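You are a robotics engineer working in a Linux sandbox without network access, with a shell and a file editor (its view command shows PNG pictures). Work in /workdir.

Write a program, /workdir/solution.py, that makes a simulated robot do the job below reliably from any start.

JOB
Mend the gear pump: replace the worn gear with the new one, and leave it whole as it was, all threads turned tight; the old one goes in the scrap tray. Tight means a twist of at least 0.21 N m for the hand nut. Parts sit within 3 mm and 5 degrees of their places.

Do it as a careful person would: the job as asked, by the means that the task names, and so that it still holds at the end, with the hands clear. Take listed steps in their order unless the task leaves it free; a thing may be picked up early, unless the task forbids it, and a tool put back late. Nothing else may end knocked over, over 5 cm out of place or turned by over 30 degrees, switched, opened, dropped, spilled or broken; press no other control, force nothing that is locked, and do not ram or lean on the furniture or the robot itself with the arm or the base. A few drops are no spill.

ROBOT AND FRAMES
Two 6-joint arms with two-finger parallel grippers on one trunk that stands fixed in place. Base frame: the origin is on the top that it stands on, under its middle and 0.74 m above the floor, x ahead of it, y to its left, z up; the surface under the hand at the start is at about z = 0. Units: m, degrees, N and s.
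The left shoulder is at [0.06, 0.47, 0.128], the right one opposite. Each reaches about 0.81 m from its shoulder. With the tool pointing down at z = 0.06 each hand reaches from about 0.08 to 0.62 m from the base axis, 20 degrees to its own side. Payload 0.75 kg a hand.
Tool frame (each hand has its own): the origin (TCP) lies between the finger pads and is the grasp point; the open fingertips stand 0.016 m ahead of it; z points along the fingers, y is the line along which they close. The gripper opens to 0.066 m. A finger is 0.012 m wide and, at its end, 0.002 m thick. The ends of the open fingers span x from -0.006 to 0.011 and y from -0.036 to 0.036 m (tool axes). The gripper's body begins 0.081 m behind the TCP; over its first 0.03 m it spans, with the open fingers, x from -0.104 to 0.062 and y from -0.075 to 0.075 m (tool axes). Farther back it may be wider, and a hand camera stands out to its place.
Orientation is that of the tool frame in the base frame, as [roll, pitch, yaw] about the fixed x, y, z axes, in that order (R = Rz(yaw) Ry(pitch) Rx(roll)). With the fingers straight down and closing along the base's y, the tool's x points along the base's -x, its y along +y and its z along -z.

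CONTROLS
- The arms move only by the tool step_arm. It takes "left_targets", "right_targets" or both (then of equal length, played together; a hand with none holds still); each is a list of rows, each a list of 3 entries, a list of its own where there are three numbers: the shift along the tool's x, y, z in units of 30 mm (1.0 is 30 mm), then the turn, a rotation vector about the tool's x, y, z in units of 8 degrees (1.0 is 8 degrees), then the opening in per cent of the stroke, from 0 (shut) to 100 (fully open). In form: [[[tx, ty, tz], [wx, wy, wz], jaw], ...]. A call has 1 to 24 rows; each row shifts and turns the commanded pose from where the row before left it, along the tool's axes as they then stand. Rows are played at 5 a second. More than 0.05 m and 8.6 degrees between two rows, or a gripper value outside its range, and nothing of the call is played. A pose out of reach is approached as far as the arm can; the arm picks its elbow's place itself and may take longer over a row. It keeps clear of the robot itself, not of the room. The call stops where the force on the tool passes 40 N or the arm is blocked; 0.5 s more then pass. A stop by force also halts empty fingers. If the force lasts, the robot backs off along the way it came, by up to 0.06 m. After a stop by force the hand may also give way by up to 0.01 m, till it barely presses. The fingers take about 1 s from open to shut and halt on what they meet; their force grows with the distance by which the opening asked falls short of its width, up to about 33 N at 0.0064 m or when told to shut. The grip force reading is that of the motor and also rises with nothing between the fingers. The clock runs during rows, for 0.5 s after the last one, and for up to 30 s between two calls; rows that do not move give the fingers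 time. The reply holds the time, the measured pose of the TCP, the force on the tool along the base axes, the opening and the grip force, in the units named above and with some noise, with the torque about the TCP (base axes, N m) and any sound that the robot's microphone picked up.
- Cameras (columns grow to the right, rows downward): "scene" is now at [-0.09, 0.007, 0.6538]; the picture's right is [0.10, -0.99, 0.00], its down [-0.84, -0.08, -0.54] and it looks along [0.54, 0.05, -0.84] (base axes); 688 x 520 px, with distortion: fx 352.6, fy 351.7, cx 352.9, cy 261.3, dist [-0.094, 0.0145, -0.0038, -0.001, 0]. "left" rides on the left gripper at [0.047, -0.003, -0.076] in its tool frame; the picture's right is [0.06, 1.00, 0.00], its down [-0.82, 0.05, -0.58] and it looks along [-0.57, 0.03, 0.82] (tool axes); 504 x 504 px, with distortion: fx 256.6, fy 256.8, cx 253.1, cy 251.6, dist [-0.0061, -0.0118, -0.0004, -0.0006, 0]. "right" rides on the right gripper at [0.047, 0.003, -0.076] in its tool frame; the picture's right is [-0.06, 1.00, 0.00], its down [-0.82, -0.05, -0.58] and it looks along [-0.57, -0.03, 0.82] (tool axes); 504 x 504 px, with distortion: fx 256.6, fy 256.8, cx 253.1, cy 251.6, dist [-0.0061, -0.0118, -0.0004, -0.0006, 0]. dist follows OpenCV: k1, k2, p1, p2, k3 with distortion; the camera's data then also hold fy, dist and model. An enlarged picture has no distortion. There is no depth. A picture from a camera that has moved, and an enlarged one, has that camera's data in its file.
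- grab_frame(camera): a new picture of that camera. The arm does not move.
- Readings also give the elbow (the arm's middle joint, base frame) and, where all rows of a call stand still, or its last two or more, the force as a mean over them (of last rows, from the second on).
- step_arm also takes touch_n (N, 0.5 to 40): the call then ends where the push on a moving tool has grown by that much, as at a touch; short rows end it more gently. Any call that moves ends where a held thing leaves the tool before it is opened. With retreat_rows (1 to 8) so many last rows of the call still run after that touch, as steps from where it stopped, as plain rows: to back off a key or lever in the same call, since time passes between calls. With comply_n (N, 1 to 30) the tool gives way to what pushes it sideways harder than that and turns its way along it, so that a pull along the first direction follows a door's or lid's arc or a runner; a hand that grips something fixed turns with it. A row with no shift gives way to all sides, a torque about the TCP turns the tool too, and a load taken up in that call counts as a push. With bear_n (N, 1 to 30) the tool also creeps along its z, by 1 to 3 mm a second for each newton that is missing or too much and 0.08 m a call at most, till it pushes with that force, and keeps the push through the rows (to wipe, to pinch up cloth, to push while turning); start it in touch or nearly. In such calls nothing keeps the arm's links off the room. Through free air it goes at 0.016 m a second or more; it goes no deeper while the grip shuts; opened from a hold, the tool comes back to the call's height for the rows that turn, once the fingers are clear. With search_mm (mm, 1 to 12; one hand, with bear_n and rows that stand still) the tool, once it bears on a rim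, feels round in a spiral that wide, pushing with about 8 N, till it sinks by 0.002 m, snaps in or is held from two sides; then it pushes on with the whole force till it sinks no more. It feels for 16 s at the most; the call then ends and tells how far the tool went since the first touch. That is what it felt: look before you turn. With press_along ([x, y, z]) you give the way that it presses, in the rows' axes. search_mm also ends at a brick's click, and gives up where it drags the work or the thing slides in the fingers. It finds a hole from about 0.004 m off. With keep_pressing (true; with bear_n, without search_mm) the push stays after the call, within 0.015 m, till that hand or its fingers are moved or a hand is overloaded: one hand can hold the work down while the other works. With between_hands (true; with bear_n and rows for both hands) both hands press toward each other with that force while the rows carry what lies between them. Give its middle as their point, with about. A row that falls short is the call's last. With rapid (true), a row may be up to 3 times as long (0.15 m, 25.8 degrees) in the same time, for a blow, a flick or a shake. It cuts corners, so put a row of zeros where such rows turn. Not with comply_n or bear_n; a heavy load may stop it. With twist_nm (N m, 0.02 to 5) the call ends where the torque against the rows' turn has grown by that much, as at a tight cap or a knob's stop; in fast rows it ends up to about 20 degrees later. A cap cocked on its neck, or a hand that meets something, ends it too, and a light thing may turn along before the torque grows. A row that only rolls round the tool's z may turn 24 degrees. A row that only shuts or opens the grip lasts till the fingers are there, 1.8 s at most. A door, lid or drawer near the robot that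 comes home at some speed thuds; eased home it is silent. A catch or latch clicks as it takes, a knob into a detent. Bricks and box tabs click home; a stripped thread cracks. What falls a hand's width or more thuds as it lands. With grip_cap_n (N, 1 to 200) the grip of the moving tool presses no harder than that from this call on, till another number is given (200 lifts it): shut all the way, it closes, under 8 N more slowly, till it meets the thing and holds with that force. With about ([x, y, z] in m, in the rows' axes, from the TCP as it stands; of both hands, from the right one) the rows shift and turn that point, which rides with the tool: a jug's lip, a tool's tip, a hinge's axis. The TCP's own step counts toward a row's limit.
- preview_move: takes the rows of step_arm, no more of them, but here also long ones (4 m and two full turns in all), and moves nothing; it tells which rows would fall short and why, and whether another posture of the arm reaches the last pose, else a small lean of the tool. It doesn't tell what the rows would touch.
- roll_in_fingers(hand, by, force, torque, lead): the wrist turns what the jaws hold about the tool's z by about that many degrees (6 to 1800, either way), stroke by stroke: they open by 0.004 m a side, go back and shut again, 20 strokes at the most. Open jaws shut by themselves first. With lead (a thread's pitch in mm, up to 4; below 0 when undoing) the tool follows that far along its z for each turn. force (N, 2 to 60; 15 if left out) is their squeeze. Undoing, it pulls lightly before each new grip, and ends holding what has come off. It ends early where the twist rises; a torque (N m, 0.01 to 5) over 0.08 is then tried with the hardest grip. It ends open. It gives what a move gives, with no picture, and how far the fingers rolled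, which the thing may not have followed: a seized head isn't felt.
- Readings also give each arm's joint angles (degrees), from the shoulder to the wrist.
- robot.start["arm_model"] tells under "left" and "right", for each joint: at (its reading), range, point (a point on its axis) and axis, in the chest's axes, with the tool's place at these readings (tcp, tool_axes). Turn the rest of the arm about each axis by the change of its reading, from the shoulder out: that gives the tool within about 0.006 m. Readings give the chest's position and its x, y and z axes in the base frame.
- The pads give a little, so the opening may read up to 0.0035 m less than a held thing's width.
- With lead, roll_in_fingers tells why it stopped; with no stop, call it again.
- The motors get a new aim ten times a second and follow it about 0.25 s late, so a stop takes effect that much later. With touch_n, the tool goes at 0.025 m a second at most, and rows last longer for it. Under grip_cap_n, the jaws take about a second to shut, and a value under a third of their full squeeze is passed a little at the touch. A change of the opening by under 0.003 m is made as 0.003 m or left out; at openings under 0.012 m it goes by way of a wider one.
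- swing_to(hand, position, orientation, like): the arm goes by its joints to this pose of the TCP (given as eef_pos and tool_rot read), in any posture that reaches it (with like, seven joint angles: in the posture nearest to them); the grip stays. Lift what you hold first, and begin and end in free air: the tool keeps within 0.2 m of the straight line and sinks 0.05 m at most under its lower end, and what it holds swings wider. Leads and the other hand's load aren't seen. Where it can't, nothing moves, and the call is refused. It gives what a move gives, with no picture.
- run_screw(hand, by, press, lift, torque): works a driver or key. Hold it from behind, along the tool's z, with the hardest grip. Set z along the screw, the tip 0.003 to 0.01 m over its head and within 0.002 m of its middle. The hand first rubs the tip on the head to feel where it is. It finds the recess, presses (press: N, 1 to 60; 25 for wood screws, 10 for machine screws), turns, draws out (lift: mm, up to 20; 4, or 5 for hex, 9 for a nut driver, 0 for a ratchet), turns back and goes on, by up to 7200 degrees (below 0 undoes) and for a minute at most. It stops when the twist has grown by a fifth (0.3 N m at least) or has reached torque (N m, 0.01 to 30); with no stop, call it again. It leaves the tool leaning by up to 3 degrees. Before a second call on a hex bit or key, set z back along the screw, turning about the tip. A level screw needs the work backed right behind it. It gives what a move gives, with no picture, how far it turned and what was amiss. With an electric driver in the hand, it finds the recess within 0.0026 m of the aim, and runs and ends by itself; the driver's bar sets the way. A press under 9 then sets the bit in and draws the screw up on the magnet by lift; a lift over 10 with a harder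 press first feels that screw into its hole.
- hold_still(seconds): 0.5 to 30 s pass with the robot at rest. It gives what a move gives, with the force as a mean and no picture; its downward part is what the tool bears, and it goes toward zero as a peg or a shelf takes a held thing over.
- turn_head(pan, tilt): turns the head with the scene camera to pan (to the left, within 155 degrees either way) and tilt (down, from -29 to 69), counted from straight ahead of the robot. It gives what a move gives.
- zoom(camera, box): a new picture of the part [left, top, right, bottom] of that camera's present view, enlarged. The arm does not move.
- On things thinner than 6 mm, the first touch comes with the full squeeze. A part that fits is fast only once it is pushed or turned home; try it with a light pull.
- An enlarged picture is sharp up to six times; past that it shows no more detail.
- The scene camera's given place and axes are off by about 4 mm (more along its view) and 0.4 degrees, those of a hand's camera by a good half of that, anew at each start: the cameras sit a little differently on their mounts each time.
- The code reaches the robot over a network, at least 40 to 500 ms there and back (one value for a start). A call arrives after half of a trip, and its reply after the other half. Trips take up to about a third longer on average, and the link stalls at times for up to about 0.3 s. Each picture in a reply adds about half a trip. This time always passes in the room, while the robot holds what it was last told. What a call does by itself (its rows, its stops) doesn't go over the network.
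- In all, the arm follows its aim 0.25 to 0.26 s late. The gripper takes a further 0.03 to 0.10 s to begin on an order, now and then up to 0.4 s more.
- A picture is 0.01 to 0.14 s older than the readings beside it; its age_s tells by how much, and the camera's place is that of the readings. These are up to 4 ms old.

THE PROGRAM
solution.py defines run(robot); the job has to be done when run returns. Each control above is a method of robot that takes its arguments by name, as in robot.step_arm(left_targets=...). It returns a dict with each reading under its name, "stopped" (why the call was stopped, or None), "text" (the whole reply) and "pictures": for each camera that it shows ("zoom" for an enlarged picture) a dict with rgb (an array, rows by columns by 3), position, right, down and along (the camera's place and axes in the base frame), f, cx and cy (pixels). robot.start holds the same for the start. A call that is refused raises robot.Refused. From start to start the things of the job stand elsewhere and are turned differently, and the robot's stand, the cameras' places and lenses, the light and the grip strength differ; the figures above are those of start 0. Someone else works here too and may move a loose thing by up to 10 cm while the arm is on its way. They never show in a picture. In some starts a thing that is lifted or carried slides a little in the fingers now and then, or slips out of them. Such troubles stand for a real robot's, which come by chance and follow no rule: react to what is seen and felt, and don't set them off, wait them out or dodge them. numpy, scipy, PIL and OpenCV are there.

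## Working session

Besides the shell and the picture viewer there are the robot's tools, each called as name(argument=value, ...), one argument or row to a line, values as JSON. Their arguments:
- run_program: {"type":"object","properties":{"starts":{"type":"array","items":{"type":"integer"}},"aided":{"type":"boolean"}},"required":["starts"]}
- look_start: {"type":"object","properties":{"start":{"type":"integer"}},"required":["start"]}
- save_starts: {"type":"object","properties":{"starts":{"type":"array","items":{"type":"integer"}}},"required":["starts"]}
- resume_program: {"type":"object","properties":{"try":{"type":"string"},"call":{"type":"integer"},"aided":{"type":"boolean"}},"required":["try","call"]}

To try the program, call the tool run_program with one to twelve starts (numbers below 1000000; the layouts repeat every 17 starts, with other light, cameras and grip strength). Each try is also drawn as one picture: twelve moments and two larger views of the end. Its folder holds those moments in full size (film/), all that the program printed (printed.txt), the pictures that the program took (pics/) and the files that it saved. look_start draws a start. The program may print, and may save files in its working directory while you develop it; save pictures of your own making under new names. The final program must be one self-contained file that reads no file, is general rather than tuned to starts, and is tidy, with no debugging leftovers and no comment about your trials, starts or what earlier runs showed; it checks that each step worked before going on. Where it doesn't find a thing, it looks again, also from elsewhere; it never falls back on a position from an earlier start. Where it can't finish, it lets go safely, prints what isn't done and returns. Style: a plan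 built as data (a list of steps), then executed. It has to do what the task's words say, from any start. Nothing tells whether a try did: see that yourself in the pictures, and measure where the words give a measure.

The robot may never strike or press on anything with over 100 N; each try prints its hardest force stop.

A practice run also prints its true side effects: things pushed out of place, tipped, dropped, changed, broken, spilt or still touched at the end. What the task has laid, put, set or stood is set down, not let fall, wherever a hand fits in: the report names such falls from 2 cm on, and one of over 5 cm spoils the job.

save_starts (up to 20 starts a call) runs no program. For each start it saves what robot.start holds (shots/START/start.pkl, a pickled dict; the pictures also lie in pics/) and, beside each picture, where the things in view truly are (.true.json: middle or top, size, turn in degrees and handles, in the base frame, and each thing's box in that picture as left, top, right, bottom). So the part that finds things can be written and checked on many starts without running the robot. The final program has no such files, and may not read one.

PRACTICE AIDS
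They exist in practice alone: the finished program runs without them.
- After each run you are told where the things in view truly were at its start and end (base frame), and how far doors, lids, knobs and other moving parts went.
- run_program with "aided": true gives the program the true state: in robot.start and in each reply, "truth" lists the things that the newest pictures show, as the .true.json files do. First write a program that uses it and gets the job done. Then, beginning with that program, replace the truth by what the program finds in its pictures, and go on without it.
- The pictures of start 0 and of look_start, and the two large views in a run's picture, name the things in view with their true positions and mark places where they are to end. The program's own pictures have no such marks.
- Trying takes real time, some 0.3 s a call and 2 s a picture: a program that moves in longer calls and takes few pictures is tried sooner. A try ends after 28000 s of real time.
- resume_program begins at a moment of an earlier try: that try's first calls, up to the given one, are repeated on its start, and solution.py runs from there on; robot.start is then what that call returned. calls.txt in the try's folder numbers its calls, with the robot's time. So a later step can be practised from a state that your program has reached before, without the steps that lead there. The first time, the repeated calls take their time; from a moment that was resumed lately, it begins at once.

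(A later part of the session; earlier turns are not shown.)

```bash
cd /workdir && cat src/50_eye.py src/55_things.py
```

```text
# ----------------------------------------------------------------------------
# The hand's camera
# ----------------------------------------------------------------------------

def adjoint(pose):
    """Carries twists from a frame with this pose into the frame that the pose is given in."""
    axes = pose[:3, :3]
    return np.block([[axes, np.cross(pose[:3, 3], axes.T).T], [np.zeros((3, 3)), axes]])


def box_around(view, points, margin, least):
    """A box with the picture's proportions that holds these points of the base frame."""
    pixels = np.clip(view.pixels_of(points), 0, view.size)
    low, high = pixels.min(0) - margin, pixels.max(0) + margin
    size = view.size * np.clip(((high - low) / view.size).max(), least, 0.98)
    corner = np.clip((low + high - size) / 2, 0, view.size - size)
    return [int(value) for value in np.r_[corner, corner + size]]


class HandCamera:
    DESIGN_PLACE = np.array([47.0, -2.9, -75.8]) * MM

    def __init__(self, robot, arm):
        self.robot, self.arm = robot, arm
        self.lens = View(robot.start['pictures']['left'])
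        self.mount = make_pose(self.DESIGN_PLACE, (inv(arm.reading) @ self.lens.pose)[:3, :3])
        self.stated_mount = self.mount
        self.mat = np.zeros(3)
        self.stated_error = (self.lens.pose - arm.reading @ self.mount)[:3, 3]

    def look(self, at=None):
        """A picture, enlarged on these points of the base frame if any are given."""
        if at is None:
            view = View(self.robot.grab_frame(camera='left')['pictures']['left'], self.mat)
        else:
            self.lens.pose = self.arm.pose @ self.mount
            box = box_around(self.lens, at, 14, 0.25)
            view = View(self.robot.zoom(camera='left', box=box)['pictures']['zoom'], self.mat)
        self.arm.reading = shift(*-self.stated_error) @ view.pose @ inv(self.stated_mount)
        view.pose = self.arm.pose @ self.mount
        fingers = Fingers(self.arm.opening)
        for side in (1, -1):
            outline = resample(fingers.place(fingers.SHADOW, side), MM)[0]
            cv2.fillPoly(view.blocked, [np.rint(view.project(apply(inv(self.mount), outline))).astype(np.int32)], 1)
        view.blocked = cv2.dilate(view.blocked, np.ones((9, 9)))
        return view

    def calibrate(self):
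        """Finds the camera's true place on the hand from the outline of the open fingers."""
        fingers = [Fingers(self.arm.opening)]
        ends = np.vstack([points for points, _ in fingers[0].edges(None)])
        view = self.look(apply(self.arm.pose, np.vstack([ends * 1.2, ends + [0.01, 0, 0]])))
        view.blocked[:] = 0
        guess = inv(self.stated_mount)
        start = best_alignment(view, fingers, [shift(z=z * MM) @ guess for z in range(-10, 11, 2)], 45)[1]
        fit = fit_edges(view, fingers, guess, spread(3, 3, 0.15, 0.15), reaches=(5, 3, 2, 1.5, 1), start=start)
        if fit.support > 0.85:
            self.mount = inv(fit.pose)
        return fit.support > 0.85

    def doubt(self, pose):
        """The covariance of where a thing that truly has this pose will appear."""
        into_thing = adjoint(inv(pose) @ self.arm.pose)
        doubt = 4 * self.arm.error_at(self.arm.angles)[1] + spread(0.5, 0.5, 0.15, 0.15)
        return into_thing @ doubt @ into_thing.T

    def adopt(self, view, pump_pose, fit):
        """Corrects the arm's readings by where the pump appears in this picture."""
        view.pose = pump_pose @ inv(fit.pose)
        tool = view.pose @ inv(self.mount)
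        into_pump = adjoint(inv(pump_pose) @ tool)
        self.arm.learn(self.arm.reading, tool, into_pump.T @ fit.information @ into_pump / 4)


# ----------------------------------------------------------------------------
# The loose things
# ----------------------------------------------------------------------------

PITCH = 1.25 * MM
THREAD = 8 * MM  # how far a nut rises until it is off its thread
TRAY_FLOOR = 4 * MM
FALLEN = 25 * DEG  # a nut or gear that leans more has fallen over
YAWS = np.arange(0, 360, 15) * DEG


@dataclass(eq=False)
class Thing:
    shape: list
    colour: Colour
    size: float              # of its patch of colour
    period: float            # the turn after which it looks the same; 0 if it is round
    hold: tuple              # how far behind its middle the TCP goes, and how high the fingertips
    width: float = 0.0       # between the fingers
    weight: float = 0.0
    entry: float = 0.0       # how far over its home it first meets the pump
    rests: tuple = (0,)      # the tilts, in degrees, at which it can be let go
    home: np.ndarray = None  # in the pump's frame
    pose: np.ndarray = None  # as last known, in the base frame
    fallen: bool = False     # when it was last found; it is then taken across its body

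    @property
    def height(self):
        return max(solid.top for solid in self.shape)

    @property
    def middle(self):
        """The height of the middle of its body."""
        return (self.shape[0].bottom + self.shape[0].top) / 2

    @property
    def centre(self):
        return apply(self.pose, [0, 0, self.middle])

    @property
    def is_plate(self):
        return self.period == np.pi and self.home is not None

    @property
    def topples(self):
        return len(self.rests) > 1

    @property
    def jaw(self):
        """The opening with which to reach round it."""
        if self.fallen:
            return 2 * self.shape[0].corner + 13 * MM
        return STROKE if self.is_plate else self.width + (14 if self.period else 7) * MM

    def jaw_at(self, tool):
        """The same for this pose of the tool, which matters once it has fallen."""
        if not self.fallen:
            return self.jaw
        return min(2 * np.abs(corners_of(self.shape, inv(tool) @ self.pose)[:, 1]).max() + 13 * MM, STROKE)

    def resting(self, place, azimuth=0.0, tilt=0.0, spin=0.0):
        """Its pose on a floor at this place, with its top leaning toward azimuth."""
        pose = turn(z=azimuth) @ turn(y=tilt) @ turn(z=spin) @ shift(z=-self.middle)
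        return shift(*place) @ shift(z=-corners_of(self.shape, pose)[:, 2].min()) @ pose

    def restings(self, place):
        """The ways in which it may have come to lie at this place, but for which end is which."""
        tilts = np.arange(0, 91 if self.topples else 31 if self.is_plate else 1, 15) * DEG
        return [self.resting(place, azimuth, tilt) for tilt in tilts for azimuth in np.arange(0, 360, 10) * DEG]

    def turned(self, pose):
        """This pose at all turns that look different."""
        return [pose @ turn(z=yaw - self.period / 2) for yaw in np.arange(0, self.period or DEG, 4.5 * DEG)]

    def facing(self, pose, yaw):
        """Of the poses that look just like this one, that which is turned nearest to yaw."""
        off = wrap(yaw - yaw_of(pose))
        return pose @ turn(z=np.round(off / self.period) * self.period if self.period else off)

    def grasp(self, pose, yaw):
        """The tool's pose on this thing as it stands so, with the camera's side toward about yaw."""
        if self.is_plate:
            yaw = yaw_of(self.facing(pose, yaw))
        return downward(apply(pose, [0, 0, self.hold[1]]), yaw) @ shift(x=-self.hold[0], z=-TIP)

    def grasps_from_above(self, pose):
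        return [self.grasp(pose, yaw) for yaw in YAWS]

    def grasps(self):
        """The tool's poses on it. If it has fallen, some lean the same way, so as to turn it up."""
        if not self.fallen:
            return self.grasps_from_above(self.pose)
        tilt, floor = tilt_of(self.pose), corners_of(self.shape, self.pose)[:, 2].min()
        leans = [(yaw, lean * min(tilt / 90, DEG)) for yaw, most in [(0, 50), (np.pi, 40)]
                 for lean in range(10, most + 1, 10)]
        tools = []
        for azimuth in YAWS if tilt > 165 * DEG else [np.arctan2(self.pose[1, 2], self.pose[0, 2])]:
            for yaw, lean in leans + [(yaw, 0) for yaw in YAWS]:
                tool = level(self.centre, azimuth) @ turn(y=lean) @ downward((0, 0, TIP - 7 * MM), yaw) @ shift(x=-4 * MM)
                tips = apply(tool, finger_points(self.jaw))[:, 2].min()
                tools.append(shift(z=max(floor + 3 * MM - tips, 0)) @ tool)
        return tools

    def footprint(self):
        """Points under it and under the open fingers round it, in its own frame."""
        if self.fallen:
            return np.vstack([lifted(cylinder(size, (0, 0)).rim[0][::4], 0) for size in (30, 60, 90)])
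        rim = lifted(self.shape[0].rim[0][::4], 0)
        fingers = [(x, side * (self.jaw / 2 + 9 * MM), 0) for x in (-8 * MM, 8 * MM) for side in (1, -1)]
        return np.vstack([rim, rim * [1, 0, 1], fingers])


def loose_things():
    def nut(x):
        return Thing(NUT, BLACK, 0.029, 0, (0, 9 * MM), 28.4 * MM, 0.4, STUD_TOP - 0.075,
                     rests=(0, 18, 90, 106), home=shift(x * MM, 0, 0.075))

    def plate(shape, colour, width, weight, z):
        return Thing(shape, colour, 0.06, np.pi, (3.5 * MM, 2 * MM), width * MM, weight, STUD_TOP - z, home=shift(z=z))

    def gear(colour):
        return Thing(GEAR, colour, 0.036, 36 * DEG, (3.5 * MM, 35.5 * MM), 12 * MM, 1.2, 25 * MM, rests=(0, 50, 90))

    return {'left nut': nut(STUDS[0]), 'right nut': nut(STUDS[1]),
            'cover': plate(COVER, STEEL, 53.8, 4.3, 0.066),
            'bearing plate': plate(BEARING_PLATE, BRONZE, 50.8, 4.5, 0.056),
            'wear plate': plate(WEAR_PLATE, WHITE, 47.9, 0.6, 0.048),
            'drive gear': gear(STEEL), 'worn gear': gear(BROWN), 'new gear': gear(BRASS),
            'tray': Thing(TRAY, RED, 0.11, np.pi, (0, 40 * MM), 12 * MM)}
```

```bash
cd /workdir && cat src/60_bench.py
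```

```text
# ----------------------------------------------------------------------------
# The bench: what is known of the things, and the ways to look for them
# ----------------------------------------------------------------------------

EASY_YAW = 75 * DEG  # here the gripper's long back points away from the leaflet
OPEN_AIR = np.array([0.23, 0.27])  # here the hand can turn all round without meeting the robot
LEAFLET_LEAN = 0.3


class Bench:
    def __init__(self, robot, arm):
        self.robot, self.arm = robot, arm
        self.eye = HandCamera(robot, arm)
        self.scene = View(robot.start['pictures']['scene'])
        self.things = loose_things()
        self.pump = None
        self.leaflet_gap = None  # over the area: how far it is to the foot of the leaflet
        self.bare = None  # over the area: where there was nothing but the mat at the last overview
        self.held = None
        self.grip = None  # the held thing's pose in the tool's frame

    def solids(self, *but):
        """The shape and pose of all that is known."""
        if self.held:
            self.held.pose = self.arm.pose @ self.grip
        known = [(thing.shape, thing.pose) for thing in self.things.values() if thing not in but]
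        return [(shape, pose) for shape, pose in known + [(PUMP, self.pump)] * (PUMP not in but) if pose is not None]

    def hiding(self, view, but):
        return [(shape, inv(view.pose) @ pose) for shape, pose in self.solids(but)]

    def relief(self, but):
        """How high the floor is over the area: the mat, or the top of what is known."""
        heights = np.zeros(AREA.shape[:2])
        for shape, pose in self.solids(but, self.held):
            for solid in shape:
                corners = corners_of([solid], pose)
                top = TRAY_FLOOR if shape is TRAY else corners[:, 2].max()
                heights = np.maximum(heights, top * covered(corners))
        return heights

    def room_for(self, tool, jaw, but):
        """How far the hand stays from all that is known, and its body from all that may be there."""
        robot = [(ROBOT_POST, np.eye(4)), (ARM_FOOT, shift(*self.arm.pivots[0, :2]))]
        body = apply(tool, HAND_BODY)
        hand = np.vstack([body, apply(tool, finger_points(jaw))])
        leaflet = value_at(self.leaflet_gap, hand) + LEAFLET_LEAN * hand[:, 2] - 10 * MM
        below = body[:, 2] - np.where(value_at(self.bare, body), 10 * MM, 35 * MM)
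        return min(clearance(hand, self.solids(but, self.held) + robot), leaflet.min(), below.min())

    def grips(self, thing):
        return self.arm.holding if thing.fallen else abs(self.arm.opening - thing.width) < 3.5 * MM

    def in_pump(self, thing):
        """Whether the thing is on its studs or in its pocket, or right over them."""
        return (thing.home is not None and thing.pose is not None
                and norm((self.pump @ thing.home - thing.pose)[:2, 3]) < 6 * MM)

    def raised(self, thing):
        return (thing.pose - self.pump @ thing.home)[2, 3]

    def is_seated(self, thing):
        """Whether the thing rests in its place; a nut, on its thread."""
        return (self.in_pump(thing) and tilt_of(thing.pose) < 4 * DEG
                and self.raised(thing) < 1.5 * MM + THREAD * (thing.shape is NUT))

    def is_aside(self, thing):
        under = corners_of(thing.shape, thing.pose) * [1, 1, 0]
        return clearance(under, [(PUMP[:1], self.pump)]) > 0

    def is_in_tray(self, thing):
        tray = self.things['tray']
        return tray.pose is not None and (np.abs(apply(inv(tray.pose), thing.centre)[:2]) < tray.shape[0].core).all()

    def travel(self, tool):
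        """Takes the tool there, with what it holds higher than the pump, and round any cramped place."""
        arm, here = self.arm, self.arm.pose
        spin = arm.angles[5] - arm.aim(tool)[1][5]
        if norm((tool - here)[:2, 3]) < 12 * MM and abs(spin) < 20 * DEG:
            return arm.travel(tool, 0)
        lowest = apply(here, [0, 0, TIP])[2]
        if self.held:
            lowest = min(lowest, corners_of(self.held.shape, here @ self.grip)[:, 2].min())
        height = STUD_TOP + 18 * MM + here[2, 3] - lowest
        start, end = (shift(z=max(height - pose[2, 3], 0)) @ pose for pose in (here, tool))
        way = [pose for part in np.linspace(0.1, 0.9, 9)
               for pose in (start @ turn(z=spin * part), shift(*(start - end)[:3, 3] * part) @ end)]
        if min(self.room_for(pose, arm.opening, None) for pose in way) < 5 * MM:
            swing = arm.bearing(OPEN_AIR) - arm.bearing(here[:2, 3])
            arm.travel(downward((*OPEN_AIR, start[2, 3]), yaw_of(here) + swing), height)
        arm.travel(tool, height)

    def best_grasp(self, thing, tools):
        """The best of these poses of the tool on a thing, by room for the hand and ease for the wrist."""
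        def cost(tool):
            room = min(self.room_for(tool, thing.jaw_at(tool), thing), 10 * MM) / MM
            axis = thing.pose[:3, 2] @ tool[:3, :3] if thing.fallen else [0, 0, -1]
            askew = np.arccos(np.clip(-axis[2], -1, 1)) / (5 * DEG) + 10 * abs(axis[1])
            return (wrap(yaw_of(tool) - EASY_YAW) / (90 * DEG)) ** 2 + askew - 3 * room

        for tool in sorted(tools, key=cost):
            if self.arm.reaches(tool):
                return tool
        raise Trouble('a thing is out of reach')

    # Pictures of the whole area

    def face_the_work(self):
        way = np.r_[AREA.mean((0, 1)), 0] - self.scene.pose[:3, 3]
        self.robot.turn_head(pan=np.arctan2(way[1], way[0]) / DEG, tilt=np.arctan2(-way[2], norm(way[:2])) / DEG)
        self.scene = View(self.robot.grab_frame(camera='scene')['pictures']['scene'])
        self.scene.mat = mat_tint(self.scene)
        paper = ndimage.binary_closing(PAPER.likeness(tints_over(self.scene, 0)) > 0.4, iterations=2)
        labels = ndimage.label(paper)[0]
        sheet = labels == np.bincount(labels[paper], minlength=2)[1:].argmax() + 1
        sheet = covered(AREA[sheet]) if sheet.sum() > 1200 else AREA[..., 0] > AREA[..., 0].max() - CELL
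        self.leaflet_gap = (ndimage.distance_transform_edt(~sheet) - ndimage.distance_transform_edt(sheet)) * CELL

    def look_down(self, at):
        """The scene camera's picture, enlarged on these points."""
        box = box_around(self.scene, at, 0, 1 / 6)
        return View(self.robot.zoom(camera='scene', box=box)['pictures']['zoom'], self.scene.mat)

    def overview(self):
        """A picture of the whole area. A place is bare if the mat shows at it and through the air above it."""
        view = self.look_down(lifted(AREA[15:-45:20, 30:-20:20].reshape(-1, 2), 0))
        self.bare = np.all([ndimage.median_filter(MAT.likeness(tints_over(view, z * MM)), 3) > 0.25
                            for z in (0, 14, 28)], 0)
        return view

    def lookouts(self, near):
        """Pictures of the area from one place after another."""
        yield self.overview()
        for aside in [(0, 0), (0.07, 0.1), (0.07, -0.1), (-0.1, -0.1), (0, 0.18)]:
            tool = downward((*near + aside, 0.22), np.pi / 2)
            if self.arm.reaches(tool) and value_at(self.leaflet_gap, tool[None, :3, 3])[0] > 0.06:
                self.travel(tool)
                view = self.eye.look()
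                view.mat = mat_tint(view)
                yield view
                yield self.overview()

    def spots_on(self, bare, thing):
        """The bare places and turns that have room for a thing and the fingers, nearest to the pump first."""
        room = ndimage.distance_transform_edt(np.pad(bare, 1))[1:-1, 1:-1] * CELL
        stride = 7 if thing.fallen else 2
        places = AREA[::stride, ::stride].reshape(-1, 2)
        places = places[(places[:, 0] < self.pump[0, 3] + 0.03) & (norm(places - self.arm.pivots[0, :2]) > 0.2)]
        yaws = np.arange(-60, 300, 30) if thing.fallen else np.array([90, 60, 120, 30, 150] if thing.is_plate else [90])
        distance = norm(places - self.pump[:2, 3]) + 2 * np.maximum(0.2 - norm(places), 0)
        options = []
        for yaw in yaws * DEG:
            least = value_at(room, places[:, None] + apply(turn(z=yaw), thing.footprint())[:, :2]).min(1)
            cost = distance - 15 * np.minimum(least, 20 * MM) + 0.02 * abs(yaw - np.pi / 2)
            options += [(cost[n], *places[n], yaw) for n in np.flatnonzero(least > 5 * MM)]
        return [((x, y, 0), yaw) for _, x, y, yaw in sorted(options)]

    def spot_for(self, bare, thing, grip):
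        """The best pose on a bare place that the hand can give a thing with this grip, as upright as may be."""
        back = -inv(grip)[:2, 2]
        spin = np.pi - np.arctan2(back[1], back[0]) if thing.fallen else 0
        spots = self.spots_on(bare, thing)
        for tilt in np.array(thing.rests if thing.fallen else [0]) * DEG:
            for place, yaw in spots:
                pose = thing.resting(place, yaw, tilt, spin)
                tool = pose @ inv(grip)
                if apply(tool, HAND_BODY)[:, 2].min() < 18 * MM:
                    break
                if self.room_for(tool, thing.jaw + 8 * MM, thing) > 8 * MM and self.arm.reaches(tool):
                    return pose

    def free_spot(self):
        """A pose on the mat for the held thing, which leaves room for the plates that are still to come off."""
        self.overview()
        bare = self.bare.copy()
        for shape, pose in self.solids(self.held):
            bare &= ~covered(corners_of(shape, pose))
        plates = [thing for thing in self.things.values() if thing.is_plate and self.in_pump(thing)]
        spare = bare.copy()
        for plate in [] if self.held.is_plate else plates:
            spot = self.spot_for(spare, plate, inv(plate.grasp(np.eye(4), 0)))
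            if spot is not None:
                spare &= ~covered(apply(spot, plate.footprint()))
        for places in (spare, bare):
            spot = self.spot_for(places, self.held, self.grip)
            if spot is not None:
                return spot
        raise Trouble('there is no free place on the mat')

    # The pump

    def whole_pump(self):
        stack = [Prism(113.5, 53.5, 10, (66, 75)), Prism(113.5, 48, 10, (48, 66), shows=''),
                 Prism(42, 22, 3, (75, 87), shows='')]
        return PUMP + stack + [cylinder(28.6, (75, 92.3), (x, 0)) for x in STUDS]

    def pump_in(self, view):
        """The closed pump's pose, going by its two nuts; None if this picture does not show it."""
        shape, fits = self.whole_pump(), []
        nuts = [place for place, _ in patches(view, BLACK, 0.029, 0.087)[:20]]
        for one, other in combinations(nuts, 2):
            way = (one - other) * np.sign(one[1] - other[1] or 1)
            if abs(norm(way) - (STUDS[0] - STUDS[1]) * MM) < 9 * MM:
                guess = level((*(one + other) / 2, 0), np.arctan2(way[1], way[0]))
                fits.append(find_shape(view, shape, [guess @ turn(z=k * DEG) for k in (0, -3, 3)], 8 * MM,
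                                       spread(8, 0.1, 0.3, 4), reaches=(3, 2, 1.5, 1.5)))
        best = max(fits, key=lambda fit: fit.support * (fit.count > 100), default=None)
        if best and best.support > 0.7 and best.count > 100:
            pose = view.pose @ best.pose
            return level((*pose[:2, 3], 0), yaw_of(pose))

    def first_bearings(self):
        """Looks at the closed pump from above. Tells whether it was there."""
        view = self.eye.look()
        self.eye.mat = mat_tint(view)
        guesses = [self.pump @ turn(z=k * DEG) for k in range(-9, 10, 3)]
        fit = find_shape(view, self.whole_pump(), guesses, 0.04, spread(20, 20, 5, 5),
                         reaches=(8, 8, 5, 5, 3, 2, 1.5))
        if fit.support > 0.8:
            self.eye.adopt(view, self.pump, fit)
        return fit.support > 0.8

    def take_bearings(self):
        """Corrects the arm's readings by a picture of the pump, if enough of it shows."""
        view = self.eye.look(corners_of(PUMP, self.pump))
        doubt, others = self.eye.doubt(self.pump), self.hiding(view, PUMP)
        fit = fit_edges(view, PUMP, inv(view.pose) @ self.pump, doubt, others)
        if fit.support < 0.75:
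            fit = find_shape(view, PUMP, [self.pump], 10 * MM, 4 * doubt, others)
        if fit.support > 0.75 and fit.count > 12:
            self.eye.adopt(view, self.pump, fit)

    # Single things

    def surroundings(self, thing, poses, slack):
        """Points round a thing that is within slack of one of these poses."""
        corners = np.vstack([corners_of(thing.shape, pose)[::4] for pose in poses])
        return np.vstack([corners + [x, y, 0] for x in (slack, -slack) for y in (slack, -slack)])

    def shows_colour(self, view, thing, pose):
        body = thing.shape[0]
        face = lifted(body.rim[0] * 0.62, thing.middle + (body.top - thing.middle) * pose[2, 2])
        tints = view.tints(view.pixels_of(apply(pose, face))[None])[0]
        tints = tints[np.isfinite(tints[:, 0])]
        return len(tints) > 5 and np.percentile(thing.colour.likeness(tints), 70) > 0.3

    def accept(self, view, thing, fit):
        """Notes the thing's pose if this fit shows it, and not its twin."""
        pose = view.pose @ fit.pose
        twins = [other for shape, other in self.solids(thing) if shape is thing.shape]
        found = (fit.support > 0.68 and fit.count > 25 and self.shows_colour(view, thing, pose)
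                 and all(norm((twin - pose)[:3, 3]) > 15 * MM for twin in twins))
        if found:
            thing.pose = pose
        return found

    def recognise(self, thing, guesses, slack, doubt):
        """Looks for the thing within slack of these poses, through the hand's camera."""
        view = self.eye.look(self.surroundings(thing, guesses, slack))
        return self.accept(view, thing, find_shape(view, thing.shape, guesses, slack, doubt,
                                                   self.hiding(view, thing), glare=0.7))

    def identify(self, view, thing, place):
        """Looks in a picture for the thing, lying any way at about this place."""
        others, (body, *ends) = self.hiding(view, thing), thing.shape
        rough = next(best_outlines(view, thing.shape, thing.colour, thing.restings(place)[::2], thing.size * 0.6))
        place = *apply(rough, [0, 0, thing.middle])[:2], place[2]
        fits = []
        for guess in islice(best_outlines(view, thing.shape, thing.colour, thing.restings(place), thing.size * 0.3), 30):
            fits.append(find_shape(view, thing.shape, thing.turned(guess), 4 * MM, spread(6, 6, 6, 8), others,
                                   glare=0.7, reaches=(8, 8, 5, 5, 3, 2, 1.5)))
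            if fits[-1].support > 0.75:
                break
        fit = max(fits, key=lambda fit: fit.support)

        def ends_shown(pose):
            return fit_edges(view, ends, pose, spread(0.3, 0.3, 0.3, 0.3), others + [([body], pose)],
                             reaches=(2, 1.5)).evidence

        if thing.topples:
            flipped = fit.pose @ shift(z=thing.middle) @ turn(x=np.pi) @ shift(z=-thing.middle)
            fit = fit_edges(view, thing.shape, max(fit.pose, flipped, key=ends_shown), spread(1, 1, 2, 2), others,
                            glare=0.7, reaches=(3, 2, 1.5))
        return self.accept(view, thing, fit)

    def seen_in_pump(self, thing):
        """Measures how far a thing stands over its home; the hand is above it."""
        self.take_bearings()
        home = self.pump @ thing.home
        for heights in ([np.clip(self.raised(thing), 0, thing.entry)], np.arange(0, thing.entry + 3 * MM, 3 * MM)):
            guesses = [shift(z=z) @ home for z in heights]
            if thing.shape is GEAR:
                guesses = [pose for guess in guesses for pose in thing.turned(guess)]
            if self.recognise(thing, guesses, 2 * MM, spread(0.5, 3, 1.5, 3)):
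                return True
        return False

    def seen_near(self, thing, guesses, slack):
        return self.recognise(thing, guesses, slack, spread(slack / MM, 4, 3 if thing.fallen else 1.5, 5))

    def seen_again(self, thing):
        return self.in_pump(thing) and self.seen_in_pump(thing) or self.seen_near(thing, [thing.pose], 8 * MM)

    def hover_over(self, thing, pose):
        """Takes the hand to where its camera has a good view of a thing that stands so."""
        if not self.held:
            self.arm.jaw = thing.jaw
        rise = thing.height - thing.hold[1] + (0.11 if self.held or thing.shape is TRAY else 0.04)
        tool = self.best_grasp(thing, thing.grasps_from_above(pose))
        self.travel(max((shift(z=rise + more) @ tool for more in np.arange(10) * 10 * MM),
                        key=lambda tool: min(self.room_for(tool, STROKE, thing), 10 * MM)))

    def unexplained(self, view, thing, near):
        """The places, each on its floor, of the patches in a picture that may be the thing; the likeliest first."""
        eye, relief, found = view.pose[:3, 3], self.relief(thing), []
        height = thing.shape[0].top * 0.7
        floors = np.arange(STUD_TOP, 0, -2 * MM)
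        alike = [other for other in self.things.values()
                 if other.colour is thing.colour and other is not thing and other.pose is not None]
        for place, strength in patches(view, thing.colour, thing.size, height):
            ray = eye + np.outer((floors + height - eye[2]) / (height - eye[2]), np.r_[place, height] - eye)
            landed = value_at(relief, ray) > floors - 2 * MM
            for point in ray[landed & ~np.r_[False, landed[:-1]]]:
                if all(clearance(point[None], [(other.shape, other.pose)]) > 3 * MM for other in alike):
                    found.append((strength / (1 + (norm(point[:2] - near) / 0.15) ** 2), *point[:2]))
        places = np.array(sorted(found, reverse=True)).reshape(-1, 3)[:, 1:]
        places = places[(value_at(self.leaflet_gap, places) > 10 * MM) & (norm(places - near) < 0.32)]
        return [place for place in np.column_stack([places, value_at(relief, places)])
                if self.arm.reaches(downward(place + [0, 0, 0.06], EASY_YAW))]

    def take_stock(self):
        """Notes the pump's parts, and where the scene camera shows what else the hand must keep clear of."""
        for thing in self.things.values():
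            thing.pose = None if thing.home is None else self.pump @ thing.home
        for thing in self.things['tray'], self.things['new gear']:
            for place in self.unexplained(self.overview(), thing, self.pump[:2, 3])[:4]:
                view = self.look_down(self.surroundings(thing, thing.turned(thing.resting(place)), 20 * MM))
                if self.identify(view, thing, place):
                    break

    def revisit(self, thing):
        """Looks for the thing where it was last seen, or under where it was last held."""
        if self.in_pump(thing):
            self.hover_over(thing, self.pump @ thing.home @ shift(z=min(self.raised(thing), thing.entry)))
            return self.seen_in_pump(thing)
        place = *thing.centre[:2], value_at(self.relief(thing), thing.centre[None])[0]
        upright = thing.resting(place, yaw_of(thing.pose))
        if thing.topples and tilt_of(thing.pose) > FALLEN:
            return self.inspect(thing, np.array(place))
        self.hover_over(thing, upright)
        return self.seen_near(thing, thing.turned(upright), 10 * MM + thing.size / 5)

    def inspect(self, thing, place):
        """Looks from above for the thing at about this place, however it lies."""
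        if thing.home is not None and norm(place[:2] - (self.pump @ thing.home)[:2, 3]) < 25 * MM:
            before, thing.pose = thing.pose, self.pump @ thing.home
            if self.revisit(thing):
                return True
            thing.pose = before
        upright = thing.resting(place, yaw_of(self.pump))
        self.hover_over(thing, upright)
        view = self.eye.look(self.surroundings(thing, thing.turned(upright), 25 * MM))
        return any(self.identify(view, thing, spot) for spot in self.unexplained(view, thing, place[:2])[:2] + [place])

    def search(self, thing):
        near, tried = (self.pump if thing.pose is None else thing.pose)[:2, 3], []
        for view in self.lookouts(near):
            for place in self.unexplained(view, thing, near)[:2]:
                if all(norm(place - earlier) > 10 * MM for earlier in tried):
                    tried.append(place)
                    if self.inspect(thing, place):
                        return True
        return False

    def locate(self, thing):
        """Ends with the hand over the thing and its pose freshly measured."""
        if not (thing.pose is not None and self.revisit(thing) or self.search(thing)):
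            raise Trouble('a part is nowhere to be seen')
        thing.fallen = thing.topples and tilt_of(thing.pose) > FALLEN

    def measure_grip(self):
        """Measures how the held thing sits in the fingers. Tells whether it could."""
        thing = self.held
        if not self.arm.holding:
            raise Trouble('the fingers hold nothing')
        tool, pivot = self.arm.pose, shift(z=TIP - 4 * MM)
        slides = [tool @ pivot @ turn(y=pitch * DEG) @ shift(z=z * MM) @ inv(pivot) @ self.grip
                  for pitch in range(-28, 29, 7) for z in (-3, 0, 3, 6)]
        tries = [([tool @ self.grip], 3 * MM, spread(1.5, 1, 2 if thing.period else 0.2, 3)),
                 (slides, 10 * MM, spread(6, 2, 4, 3))]
        if thing.fallen:
            tries[0] = (thing.turned(tool @ self.grip), 5 * MM, spread(4, 4, 4, 5))
        found = self.grips(thing) and any(self.recognise(thing, *each) for each in tries)
        if found:
            self.grip = inv(self.arm.pose) @ thing.pose
        return found

    def check_grip(self):
        if not self.measure_grip():
            raise Trouble('the held part is not where it should be')
```

```bash
cd /workdir && cat src/70_fitter.py src/90_plan.py; cat work/dev.py work/j2.py work/j4.py
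```

```text
# ----------------------------------------------------------------------------
# The work. Each step goes on from whatever state it finds, so it can be tried again.
# ----------------------------------------------------------------------------

SNUG, TIGHT = 0.15, 0.4  # N m as read, which includes the wrist's own friction
FREE_PULL = 19  # N: a nut that takes more to lift is still on its thread
OVER_BOSS = 86 * MM


class Fitter:
    def __init__(self, robot):
        self.arm = Arm(robot)
        self.bench = Bench(robot, self.arm)

    # Taking hold and letting go

    def reach_round(self, thing):
        """Brings the open fingers round a thing that has just been located."""
        arm, bench = self.arm, self.bench
        first = bench.best_grasp(thing, thing.grasps())
        above = shift(z=thing.shape[0].top + 6 * MM if thing.is_plate else 30 * MM if thing.fallen else 20 * MM)
        arm.jaw = thing.jaw_at(first)
        if thing.fallen or abs(arm.aim(first)[2]) > 30 * DEG:
            bench.travel(shift(z=30 * MM) @ above @ first)
        arm.move(above @ first)
        if not bench.seen_again(thing):
            raise Trouble('a part is no longer where it was')
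        tool = min(thing.grasps(), key=lambda tool: norm(to_twist(inv(first) @ tool)))
        arm.settle(above @ tool, (1.5, 9, 2, 3), tries=2)
        arm.move(tool, 5 * MM, touch_n=25)
        arm.settle(tool, (0.8, 1.1, 0.8, 1.5), tries=2)

    def close_on(self, thing):
        arm, bench = self.arm, self.bench
        grip = inv(arm.pose) @ thing.facing(thing.pose, yaw_of(arm.pose))
        arm.queue_rest()
        arm.queue_jaw(0)
        arm.play()
        if not bench.grips(thing):
            raise Trouble('the fingers did not close on the part')
        bench.held, bench.grip = thing, grip

    def let_go(self, jaw):
        arm, bench = self.arm, self.bench
        bench.solids()
        bench.held, arm.load = None, 0.0
        arm.queue_rest()
        arm.queue_jaw(min(jaw, STROKE))
        arm.play()

    def lift(self):
        """Lifts the held thing clear of the pump or of its floor."""
        arm, bench, thing = self.arm, self.bench, self.bench.held
        arm.load = thing.weight
        bench.solids()
        if bench.in_pump(thing):
            rise = thing.entry + 12 * MM - bench.raised(thing)
            axis = (bench.pump @ thing.home - thing.pose)[:2, 3].clip(-MM, MM) / 2
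            arm.push(shift(*axis, max(rise, 0)) @ arm.pose, 5 * MM)
        else:
            arm.push(shift(z=20 * MM) @ arm.pose, 7 * MM)

    def take(self, thing, unless):
        """Lifts the thing with a good grip, unless it already lies as it should. Tells whether it is held.

        A thing that has fallen over, or sits badly in the fingers, is first stood on the mat.
        """
        bench = self.bench
        for _ in range(4):
            if bench.held is not thing:
                bench.locate(thing)
                if unless(thing):
                    return False
                self.reach_round(thing)
                if thing.shape is NUT and bench.is_seated(thing):
                    self.unscrew(thing)
                else:
                    self.close_on(thing)
            self.lift()
            if bench.measure_grip() and not thing.fallen:
                return True
            self.lay_down(bench.free_spot())
        raise Trouble('a part cannot be given a good grip')

    def lay_down(self, pose):
        """Sets the held thing down in this pose and rises over it."""
        arm, bench, thing = self.arm, self.bench, self.bench.held
        bench.travel(shift(z=28 * MM) @ pose @ inv(bench.grip))
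        sure = bench.measure_grip()
        tool = pose @ inv(bench.grip)
        arm.move(shift(z=(12 if sure else 24) * MM) @ tool, 7 * MM)
        arm.push(shift(z=-12 * MM) @ tool, 2.5 * MM, touch_n=8)
        self.let_go(max(thing.jaw + 8 * MM, arm.opening + 12 * MM))
        arm.move(shift(z=thing.height - thing.hold[1] + 30 * MM) @ arm.pose, 15 * MM)

    def recover(self):
        """After a trouble: keeps a part that is still held, else opens the fingers and rises."""
        arm, thing = self.arm, self.bench.held
        arm.rows = []
        if not (thing and arm.holding):
            self.let_go(thing.jaw if thing else max(arm.opening + 6 * MM, arm.jaw))
            arm.push(shift(z=max(0.13 - arm.pose[2, 3], 0)) @ arm.pose, 15 * MM)

    # Nuts

    def regrip(self, nut, way):
        """Grips a nut anew, with the wrist wound back for a stroke that is clockwise if way is 1."""
        arm = self.arm
        place = *(self.bench.pump @ nut.home)[:2, 3], max(nut.pose[2, 3] + nut.hold[1], OVER_BOSS) + TIP
        arm.queue_rest(downward(place, yaw_of(arm.pose)))
        arm.queue_jaw(nut.jaw)
        arm.queue_roll(arm.angles[5] - way * WRIST_END)
        arm.play()
        arm.settle(downward(place, yaw_of(arm.pose)), (1.5, 1.5, 1, 8), tries=2)
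        arm.queue_rest()
        arm.queue_jaw(0)
        arm.queue(shift(z=-1.5 * MM * (way > 0)) @ arm.command)

    def turn_nut(self, nut, angle, pace=None, **options):
        """Turns the gripped nut clockwise and keeps count of its height."""
        arm, bench = self.arm, self.bench
        before = arm.angles[5]
        arm.queue_roll(angle, pace)
        arm.play(**options)
        if not bench.grips(nut):
            raise Trouble('the fingers did not close on the nut')
        height = bench.raised(nut) + (arm.angles[5] - before) / (2 * np.pi) * PITCH
        nut.pose = bench.pump @ nut.home @ shift(z=np.clip(height, 0, THREAD))

    def unscrew(self, nut):
        """Turns a nut between the open fingers until a light pull lifts it."""
        arm, bench = self.arm, self.bench
        for _ in range(11):
            self.regrip(nut, -1)
            self.turn_nut(nut, arm.angles[5] - WRIST_END)
            if bench.raised(nut) > THREAD - PITCH / 2:
                tool = arm.pose
                arm.push(shift(z=4.5 * MM) @ tool, 2 * MM)
                if (arm.pose - tool)[2, 3] > 2.2 * MM and arm.pull < FREE_PULL:
                    bench.held, bench.grip = nut, inv(tool) @ nut.facing(nut.pose, yaw_of(tool))
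                    return
                arm.push(tool)
        raise Trouble('the nut does not come off')

    def tighten(self, nut):
        """Runs a nut down, and turns it in small steps once it resists, until it is tight."""
        arm = self.arm
        for _ in range(11):
            self.regrip(nut, 1)
            torques = [0.0]
            while arm.angles[5] > 10 * DEG - WRIST_END and len(torques) < 60:
                self.turn_nut(nut, (1 if torques[-1] > TIGHT else 2.5) * DEG)
                torques.append(arm.torque)
                if min(torques[-2:]) > TIGHT:
                    return
                if max(torques[-2:]) < SNUG:
                    pace = 15 * DEG if self.bench.raised(nut) < 3 * PITCH else None
                    self.turn_nut(nut, arm.angles[5] + WRIST_END, pace, twist_nm=SNUG)
        raise Trouble('the nut does not get tight')

    def screw_on(self, nut):
        arm, bench = self.arm, self.bench
        self.put_in(nut)
        self.reach_round(nut)
        self.tighten(nut)
        arm.queue_jaw(nut.jaw)
        arm.play()
        arm.move(shift(z=40 * MM) @ arm.pose, 15 * MM)
        if not bench.seen_in_pump(nut) or bench.raised(nut) > 1.5 * MM:
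            raise Trouble('the nut is not down on the cover')

    # The other steps

    def find_pump(self, _):
        arm, bench = self.arm, self.bench
        bench.face_the_work()
        for view in bench.lookouts(OPEN_AIR):
            bench.pump = bench.pump_in(view)
            if bench.pump is not None:
                bench.take_stock()
                arm.jaw = STROKE
                arm.travel(bench.pump @ downward((0, 0, 0.16), np.pi / 2), 0.2)
                if bench.eye.calibrate() and bench.first_bearings():
                    return
        raise Trouble('the pump is nowhere to be seen')

    def set_aside(self, thing):
        bench = self.bench
        if self.take(thing, unless=bench.is_aside):
            self.lay_down(bench.free_spot())
            bench.locate(thing)
            if not bench.is_aside(thing):
                raise Trouble('a part is still on the pump')

    def tell_gears(self, worn):
        """Finds out in which pocket the worn gear is."""
        bench = self.bench
        drive, new = bench.things['drive gear'], bench.things['new gear']
        for yaw in (0, np.pi / 2):
            bench.travel(bench.pump @ downward((0, 0, 0.125), yaw))
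            for pockets in (POCKETS, POCKETS[::-1]):
                for gear, x in zip((drive, worn, new), pockets + pockets[1:]):
                    gear.home = shift(x * MM, 0, 15.3 * MM)
                drive.pose, worn.pose = bench.pump @ drive.home, bench.pump @ worn.home
                if bench.seen_in_pump(worn) and bench.seen_in_pump(drive):
                    return
        raise Trouble('the gears cannot be told apart')

    def scrap(self, gear):
        bench, tray = self.bench, self.bench.things['tray']
        if self.take(gear, unless=bench.is_in_tray):
            bench.locate(tray)
            self.lay_down(gear.resting((*tray.pose[:2, 3], TRAY_FLOOR), yaw_of(gear.pose)))
            bench.locate(gear)
        bench.locate(tray)
        if not bench.is_in_tray(gear):
            raise Trouble('the gear is not in the tray')

    def seat_for(self, thing, yaw):
        """The thing's pose in the pump that is turned nearest to yaw; a gear's meshes with the drive gear."""
        bench = self.bench
        seat = bench.pump @ thing.home
        if thing.shape is GEAR:
            seat = seat @ turn(z=thing.period / 2 - yaw_of(inv(bench.pump) @ bench.things['drive gear'].pose))
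        return thing.facing(shift(z=THREAD * (thing.shape is NUT)) @ seat, yaw)

    def lower_to(self, pose):
        """Lowers the held thing to this pose. Tells whether it got there."""
        arm, bench, thing = self.arm, self.bench, self.bench.held
        arm.push(shift(z=-2 * MM) @ pose @ inv(bench.grip), 4 * MM, touch_n=22)
        bench.check_grip()
        return (thing.pose - pose)[2, 3] < 2 * MM and tilt_of(thing.pose) < 4 * DEG

    def put_in(self, thing):
        arm, bench = self.arm, self.bench
        if not self.take(thing, unless=bench.is_seated):
            return
        home = bench.pump @ thing.home
        seat = self.seat_for(thing, yaw_of(home) + np.pi * (thing.shape is GEAR and thing.home[0, 3] > 0))
        bench.travel(shift(z=STUD_TOP + 12 * MM - seat[2, 3]) @ seat @ inv(bench.grip))
        bench.check_grip()
        if thing.shape is not GEAR:
            bench.take_bearings()
        elif not bench.seen_in_pump(bench.things['drive gear']):
            raise Trouble('the drive gear is not to be seen')
        seat = self.seat_for(thing, yaw_of(seat))
        mouth = shift(z=home[2, 3] + thing.entry - seat[2, 3]) @ seat
        arm.move(shift(z=7 * MM) @ mouth @ inv(bench.grip), 12 * MM)
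        for aside in np.array([(0, 0), (0, 0), (0.8, 0), (-0.8, 0), (0, 0.8), (0, -0.8)]) * MM:
            arm.move(shift(*aside, 3 * MM) @ mouth @ inv(bench.grip), 4 * MM)
            bench.take_bearings()
            bench.check_grip()
            arm.settle(shift(*aside, 2.5 * MM) @ mouth @ inv(bench.grip), (0.45, 1.3, 0.6, 0.35),
                       ahead=TIP + thing.hold[1])
            if self.lower_to(shift(*aside, -5 * MM) @ mouth) and self.lower_to(seat):
                break
            arm.push(shift(z=7 * MM) @ mouth @ inv(bench.grip), 5 * MM)
        else:
            raise Trouble('a part does not go in')
        self.let_go(thing.jaw)
        arm.move(shift(z=thing.height - thing.hold[1] + 25 * MM) @ arm.pose, 15 * MM)
        if not (bench.seen_in_pump(thing) and bench.is_seated(thing)):
            raise Trouble('a part is not down in its place')

    def withdraw(self, _):
        """Sets down what is still held, and lifts the open hand clear."""
        arm, bench = self.arm, self.bench
        self.recover()
        if bench.held:
            self.lift()
            self.lay_down(bench.free_spot())
        arm.jaw = STROKE
        arm.travel(downward((*arm.pose[:2, 3], 0.25), yaw_of(arm.pose)), 0.25)


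# ----------------------------------------------------------------------------
# The plan
# ----------------------------------------------------------------------------

PLAN = [
    ('find the pump', Fitter.find_pump, None),
    ('take off the left nut', Fitter.set_aside, 'left nut'),
    ('take off the right nut', Fitter.set_aside, 'right nut'),
    ('lift off the cover', Fitter.set_aside, 'cover'),
    ('lift off the bearing plate', Fitter.set_aside, 'bearing plate'),
    ('lift off the wear plate', Fitter.set_aside, 'wear plate'),
    ('find the worn gear', Fitter.tell_gears, 'worn gear'),
    ('put the worn gear in the scrap tray', Fitter.scrap, 'worn gear'),
    ('put in the new gear', Fitter.put_in, 'new gear'),
    ('put back the wear plate', Fitter.put_in, 'wear plate'),
    ('put back the bearing plate', Fitter.put_in, 'bearing plate'),
    ('put back the cover', Fitter.put_in, 'cover'),
    ('screw on the left nut', Fitter.screw_on, 'left nut'),
    ('screw on the right nut', Fitter.screw_on, 'right nut'),
    ('go over the left nut again', Fitter.screw_on, 'left nut'),
    ('see that the worn gear is still in the tray', Fitter.scrap, 'worn gear'),
    ('take the hand away', Fitter.withdraw, None),
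]
ATTEMPTS = 6


def carry_out(fitter, step, refusal):
    """Tries a step until it has worked. Tells whether it has."""
    words, action, name = step
    for attempt in range(ATTEMPTS):
        try:
            if attempt:
                fitter.recover()
            action(fitter, fitter.bench.things.get(name))
            return True
        except (Trouble, refusal) as trouble:
            print(f'{words}: {trouble}')
    return False


def run(robot):
    fitter = Fitter(robot)
    for number, step in enumerate(PLAN):
        if not carry_out(fitter, step, robot.Refused):
            carry_out(fitter, PLAN[-1], robot.Refused)
            print('Not done:', '; '.join(words for words, _, _ in PLAN[number:-1] or [step]))
            return
    print('The pump is mended.')


# ============================ development wrapper ============================
import pickle, os, time, glob, json, traceback
np.set_printoptions(precision=2, suppress=True, linewidth=170)
def tw(T):
    t=to_twist(T); return np.r_[t[:3]/MM,t[3:]/DEG]
class G: fitter=None; robot=None; f=None; nfit=0; true0=None; t0=time.time(); tag=''; truth=[]
def log(*a):
    G.f.write(' '.join(str(x) for x in a)+'\n'); G.f.flush()
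def PP():
    p=G.fitter and G.fitter.bench.pump
    return np.eye(4) if p is None or p is False else p
def show_pose(T):
    T=inv(PP())@T; return '%s yaw %.1f tilt %s'%(T[:3,3]/MM,yaw_of(T)/DEG,T[:2,2]/DEG)
def true_lines(*names):
    for t in G.truth:
        if any(n in t['name'] for n in names) and G.true0 is not None:
            c=np.array(t.get('centre',t.get('top')))-[*G.true0,0]
            if norm(c)<.45: log('        TRUE',t['name'],np.array([c[1],-c[0],c[2]])/MM,'yaw',t['yaw']-90,'tilt',t.get('tilt'),t.get('foot_top_z'))
class Proxy:
    def __init__(s,robot): s.r=robot; s.start=robot.start; s.Refused=robot.Refused; s.n=0; s.last=robot.start; s.t=robot.start.get('t')
    def __getattr__(s,name):
        fn=getattr(s.r,name)
        def call(**k):
            r=fn(**k); s.n+=1; s.last=r; s.t=r.get('t',s.t)
            if r.get('truth'): G.truth=r['truth']
            o={a:b for a,b in k.items() if 'targets' not in a}
            line='%d %s %s'%(s.n,name,o or '')
            if 'left_targets' in k:
                rows=k['left_targets']; line+=' rows %d d %s w %s jaw %.1f'%(len(rows),np.sum([x[0] for x in rows],0)*30,np.sum([x[1] for x in rows],0)*8,rows[-1][2]*.66)
            if 'left_eef_pos' in r:
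                line+='\n      t %.1f (%.0f) F %s M %s open %.1f grip %.1f q5 %.1f'%(r['t'],time.time()-G.t0,np.array(r['left_contact_force']),np.array(r['left_moment']),r['left_opening']*1e3,r['left_grasp_force'],r['left_joint angles'][6])
                if G.fitter:
                    arm=G.fitter.arm; old=dict(arm.__dict__); arm.note(r); line+=' tip '+show_pose(arm.pose@shift(z=TIP)); arm.__dict__.update(old)
                if r.get('stopped'): line+='\n      STOP '+r['stopped']
                if r.get('sound'): line+='\n      SOUND '+str(r['sound'])
            log(line)
            return r
        return call
_fit_edges=fit_edges
def fit_edges(view,shape,guess,doubt,others=(),**o):
    fit=_fit_edges(view,shape,guess,doubt,others,**o); G.nfit+=1
    name=next((k for k,v in globals().items() if v is shape and k.isupper()),'other')
    log('    fit %d %s sup %.2f n %d %s  off %s'%(G.nfit,name,fit.support,fit.count,show_pose(view.pose@fit.pose),tw(inv(guess)@fit.pose)))
    im=((view.rgb/255)**.8*255).astype(np.uint8)
    for pose,col in ((guess,(255,0,255)),(fit.pose,(0,255,0))):
        p=visible_edges(shape,pose,others)[0]; px=view.project(apply(pose,p))
        for u in px[view.shows(px)][::1 if col[1] else 3]: cv2.circle(im,tuple(int(x) for x in np.rint(u*16)),12,col,-1,cv2.LINE_AA,4)
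    cv2.putText(im,'%d %s %.2f c%d'%(G.nfit,name,fit.support,G.robot.n),(4,18),0,.6,(255,255,0),2)
    cv2.imwrite('fit_%04d.jpg'%G.nfit,im[...,::-1],[1,88])
    d={k:v for k,v in view.__dict__.items() if k not in('rgb','blocked')}
    G.fits.append(dict(n=G.nfit,call=G.robot.n,name=name,view=d,blocked=cv2.imencode('.png',view.blocked)[1],guess=guess,doubt=doubt,options=o,pose=fit.pose,pump=PP(),truth=G.truth,place=G.place,
        others=[(next((k for k,v in globals().items() if v is s and k.isupper()),None),p) for s,p in others]))
    return fit
G.fits=[]
_accept=Bench.accept
def accept(self,view,thing,fit):
    found=_accept(self,view,thing,fit); name=next(k for k,v in self.things.items() if v is thing)
    log('    recognise',name,found,'sup %.2f tilt %.0f'%(fit.support,tilt_of(view.pose@fit.pose)/DEG),'centre',apply(inv(PP())@view.pose@fit.pose,[0,0,thing.height/2])/MM); true_lines(name.split()[-1] if 'nut' in name else name); return found
Bench.accept=accept
_identify=Bench.identify
def identify(self,view,thing,place):
    log('  > identify',apply(inv(PP()),place)/MM,'first fit',G.nfit+1); G.place=(next(k for k,v in self.things.items() if v is thing),place)
    try: return _identify(self,view,thing,place)
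    finally: G.place=None
G.place=None
Bench.identify=identify
def traced(cls,*names):
    for name in names:
        def make(fn,name):
            def call(self,*a,**k):
                log('  >',name); return fn(self,*a,**k)
            return call
        setattr(cls,name,make(getattr(cls,name),name))
traced(Fitter,*[n for n in Fitter.__dict__ if n[0]!='_' and not any(s[1] is getattr(Fitter,n) for s in PLAN)]); traced(Bench,'locate','search','inspect','measure_grip','free_spot','travel')
def print(*a):
    import builtins; builtins.print(*a); log('PRINT',*a)
def save_state(fitter,number):
    b=fitter.bench; cut=lambda o,*k:{a:v for a,v in o.__dict__.items() if a not in k}
    state=dict(number=number,t=G.robot.t,call=G.robot.n,start=G.start,true0=G.true0,arm=cut(fitter.arm,'robot','reply'),eye=cut(b.eye,'robot','arm','lens'),lens=b.eye.lens.__dict__,
        bench=cut(b,'robot','arm','eye','things','held','scene'),scene=b.scene.__dict__,held=next((k for k,v in b.things.items() if v is b.held),None),things={k:(v.home,v.pose,v.fallen) for k,v in b.things.items()})
    for k in('lens','scene'): state[k]=dict(state[k],rgb=state[k]['rgb'].astype(np.uint8)[:1,:1],blocked=state[k]['blocked'].shape)
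    pickle.dump(state,open('ckpt_%02d.pkl'%number,'wb'))
def load_state(robot):
    states=[pickle.load(open(f,'rb')) for f in sorted(glob.glob('/workdir/runs/*_start%d*/ckpt_*.pkl'%G.start))]
    s=min(states[::-1],key=lambda s:abs(s['t']-robot.start['t'])+50*norm(s['arm']['reading'][:3,3]-robot.start['left_eef_pos']))
    print('resuming at step',s['number'],'t',s['t'],robot.start['t'])
    def new(cls,d): o=cls.__new__(cls); o.__dict__.update(d); return o
    view=lambda d:new(View,dict(d,blocked=np.zeros(d['blocked'],np.uint8)))
    arm=new(Arm,dict(s['arm'],robot=robot)); arm.note(robot.start)
    b=new(Bench,dict(s['bench'],robot=robot,arm=arm,things=loose_things(),scene=view(s['scene']),eye=new(HandCamera,dict(s['eye'],robot=robot,arm=arm,lens=view(s['lens'])))))
    for k,(home,pose,fallen) in s['things'].items(): b.things[k].home,b.things[k].pose,b.things[k].fallen=home,pose,fallen
    b.held=b.things.get(s['held']); G.true0=s['true0']; robot.n=s['call']
    return new(Fitter,dict(arm=arm,bench=b)),s['number']
def steps(fitter,first,last):
    for number in range(first,min(last,len(PLAN))):
        log('=====',number,PLAN[number][0]); ok=carry_out(fitter,PLAN[number],G.robot.Refused)
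        print('step',number,PLAN[number][0],'ok' if ok else 'FAILED','call',G.robot.n,'t',G.robot.t,'real %.0f'%(time.time()-G.t0))
        log('LEADS',(fitter.arm.leads/DEG).ravel())
        if not ok: return False
        if 'left_eef_pos' not in G.robot.last: G.robot.hold_still(seconds=.5)
        save_state(fitter,number+1); print('   checkpoint',number+1,'at call',G.robot.n)
        pickle.dump(G.fits,open('fits.pkl','wb'))
    return True
def run(robot):
    G.f=open('calls.log','a'); G.start=int(os.getcwd().split('_start')[-1].split('_')[0]); G.robot=robot=Proxy(robot); G.t0=time.time()
    for t in robot.start.get('truth',[]):
        if t['name']=='pump cover': G.true0=t['centre'][:2]
    try:
        fitter,first=load_state(robot) if robot.start['t']>1 else (Fitter(robot),0)
        G.fitter=fitter; job(fitter,first)
    except Exception: print(traceback.format_exc())
    finally: pickle.dump(G.fits,open('fits.pkl','wb'))
ATTEMPTS=3
def job(fitter,first): steps(fitter,first,99)
ATTEMPTS=4
DROPS={'new gear':0,'left nut':1,'right nut':1,'cover':1,'wear plate':1}
_travel=Bench.travel
def travel(self,tool):
    name=next((k for k,v in self.things.items() if v is self.held),None)
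    if not DROPS.get(name): return _travel(self,tool)
    DROPS[name]-=1; arm=self.arm; print('  injected drop of',name,'call',G.robot.n)
    def play(**o):
        del arm.play
        k=max(len(arm.rows)-5,len(arm.rows)//2)
        for r in arm.rows[k:]: r[2]=min(100,100*(arm.opening+8*MM)/STROKE)
        arm.play(**o); arm.queue_jaw(0); return arm.play()
    arm.play=play
    return _travel(self,tool)
Bench.travel=travel
def shuffle(f,thing):
    f.take(thing,unless=lambda t:False); f.lay_down(f.bench.free_spot()); f.bench.locate(thing)
PLAN[1:1]=[('shuffle gear',lambda f,t:shuffle(f,t),'new gear')]
DROPS['new gear']=1
def job(fitter,first):
    for n in range(first,7):
        if not steps(fitter,n,n+1):
            carry_out(fitter,PLAN[-1],G.robot.Refused)
            if n!=1: break
```

```bash
cd /workdir && ls runs | tail -30; ls shots | head -30; cat work/j3.py; ls runs/022* | head -30
```

```text
017_start3
018_start1
018_start10
018_start12
018_start9
019_start11
019_start13
019_start14
019_start15
020_start0
020_start1
020_start10
020_start11
020_start2
020_start3
020_start4
020_start5
020_start6
020_start7
020_start8
020_start9
021_start3
021_start4
021_start6
021_start7
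022_start4
023_start20
023_start21
023_start23
023_start24
0
1
10
11
12
13
14
15
16
2
3
4
5
6
7
8
9
ATTEMPTS=2
def job(fitter,first):
    if not steps(fitter,0,1): return
    b=fitter.bench; T=b.things
    for n in ('tray','new gear'): print(n, None if T[n].pose is None else (T[n].centre/MM, yaw_of(T[n].pose)/DEG, tilt_of(T[n].pose)/DEG))
    for t in G.robot.start['truth']:
        if 'tray' in t['name'] or 'new' in t['name']: print('  true',t['name'],t.get('centre',t.get('top')),t['yaw'])
    view=b.overview(); b.overview=lambda:view
    im=np.dstack([b.bare*120+60]*3).astype(np.uint8); im[b.leaflet_gap<0]=(255,255,255)
    for n in ('left nut','right nut','cover','bearing plate','wear plate'):
        th=T[n]; b.held=th; b.grip=inv(th.grasp(np.eye(4),0)); t0=time.process_time()
        try: spot=b.free_spot()
        except Trouble as e: print(n,e); b.held=None; continue
        b.held=None; th.pose=spot; print(n,show_pose(spot),'%.1fs'%(time.process_time()-t0))
    for k,(s,p) in enumerate(b.solids()): im[covered(corners_of(s,p))]//=np.array([1,1,3],np.uint8)
    cv2.imwrite('bare.png',im[::-1,::-1]); cv2.imwrite('over.png',view.rgb[...,::-1])
calls.txt
film
film.png
pics
printed.txt
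solution.py
```

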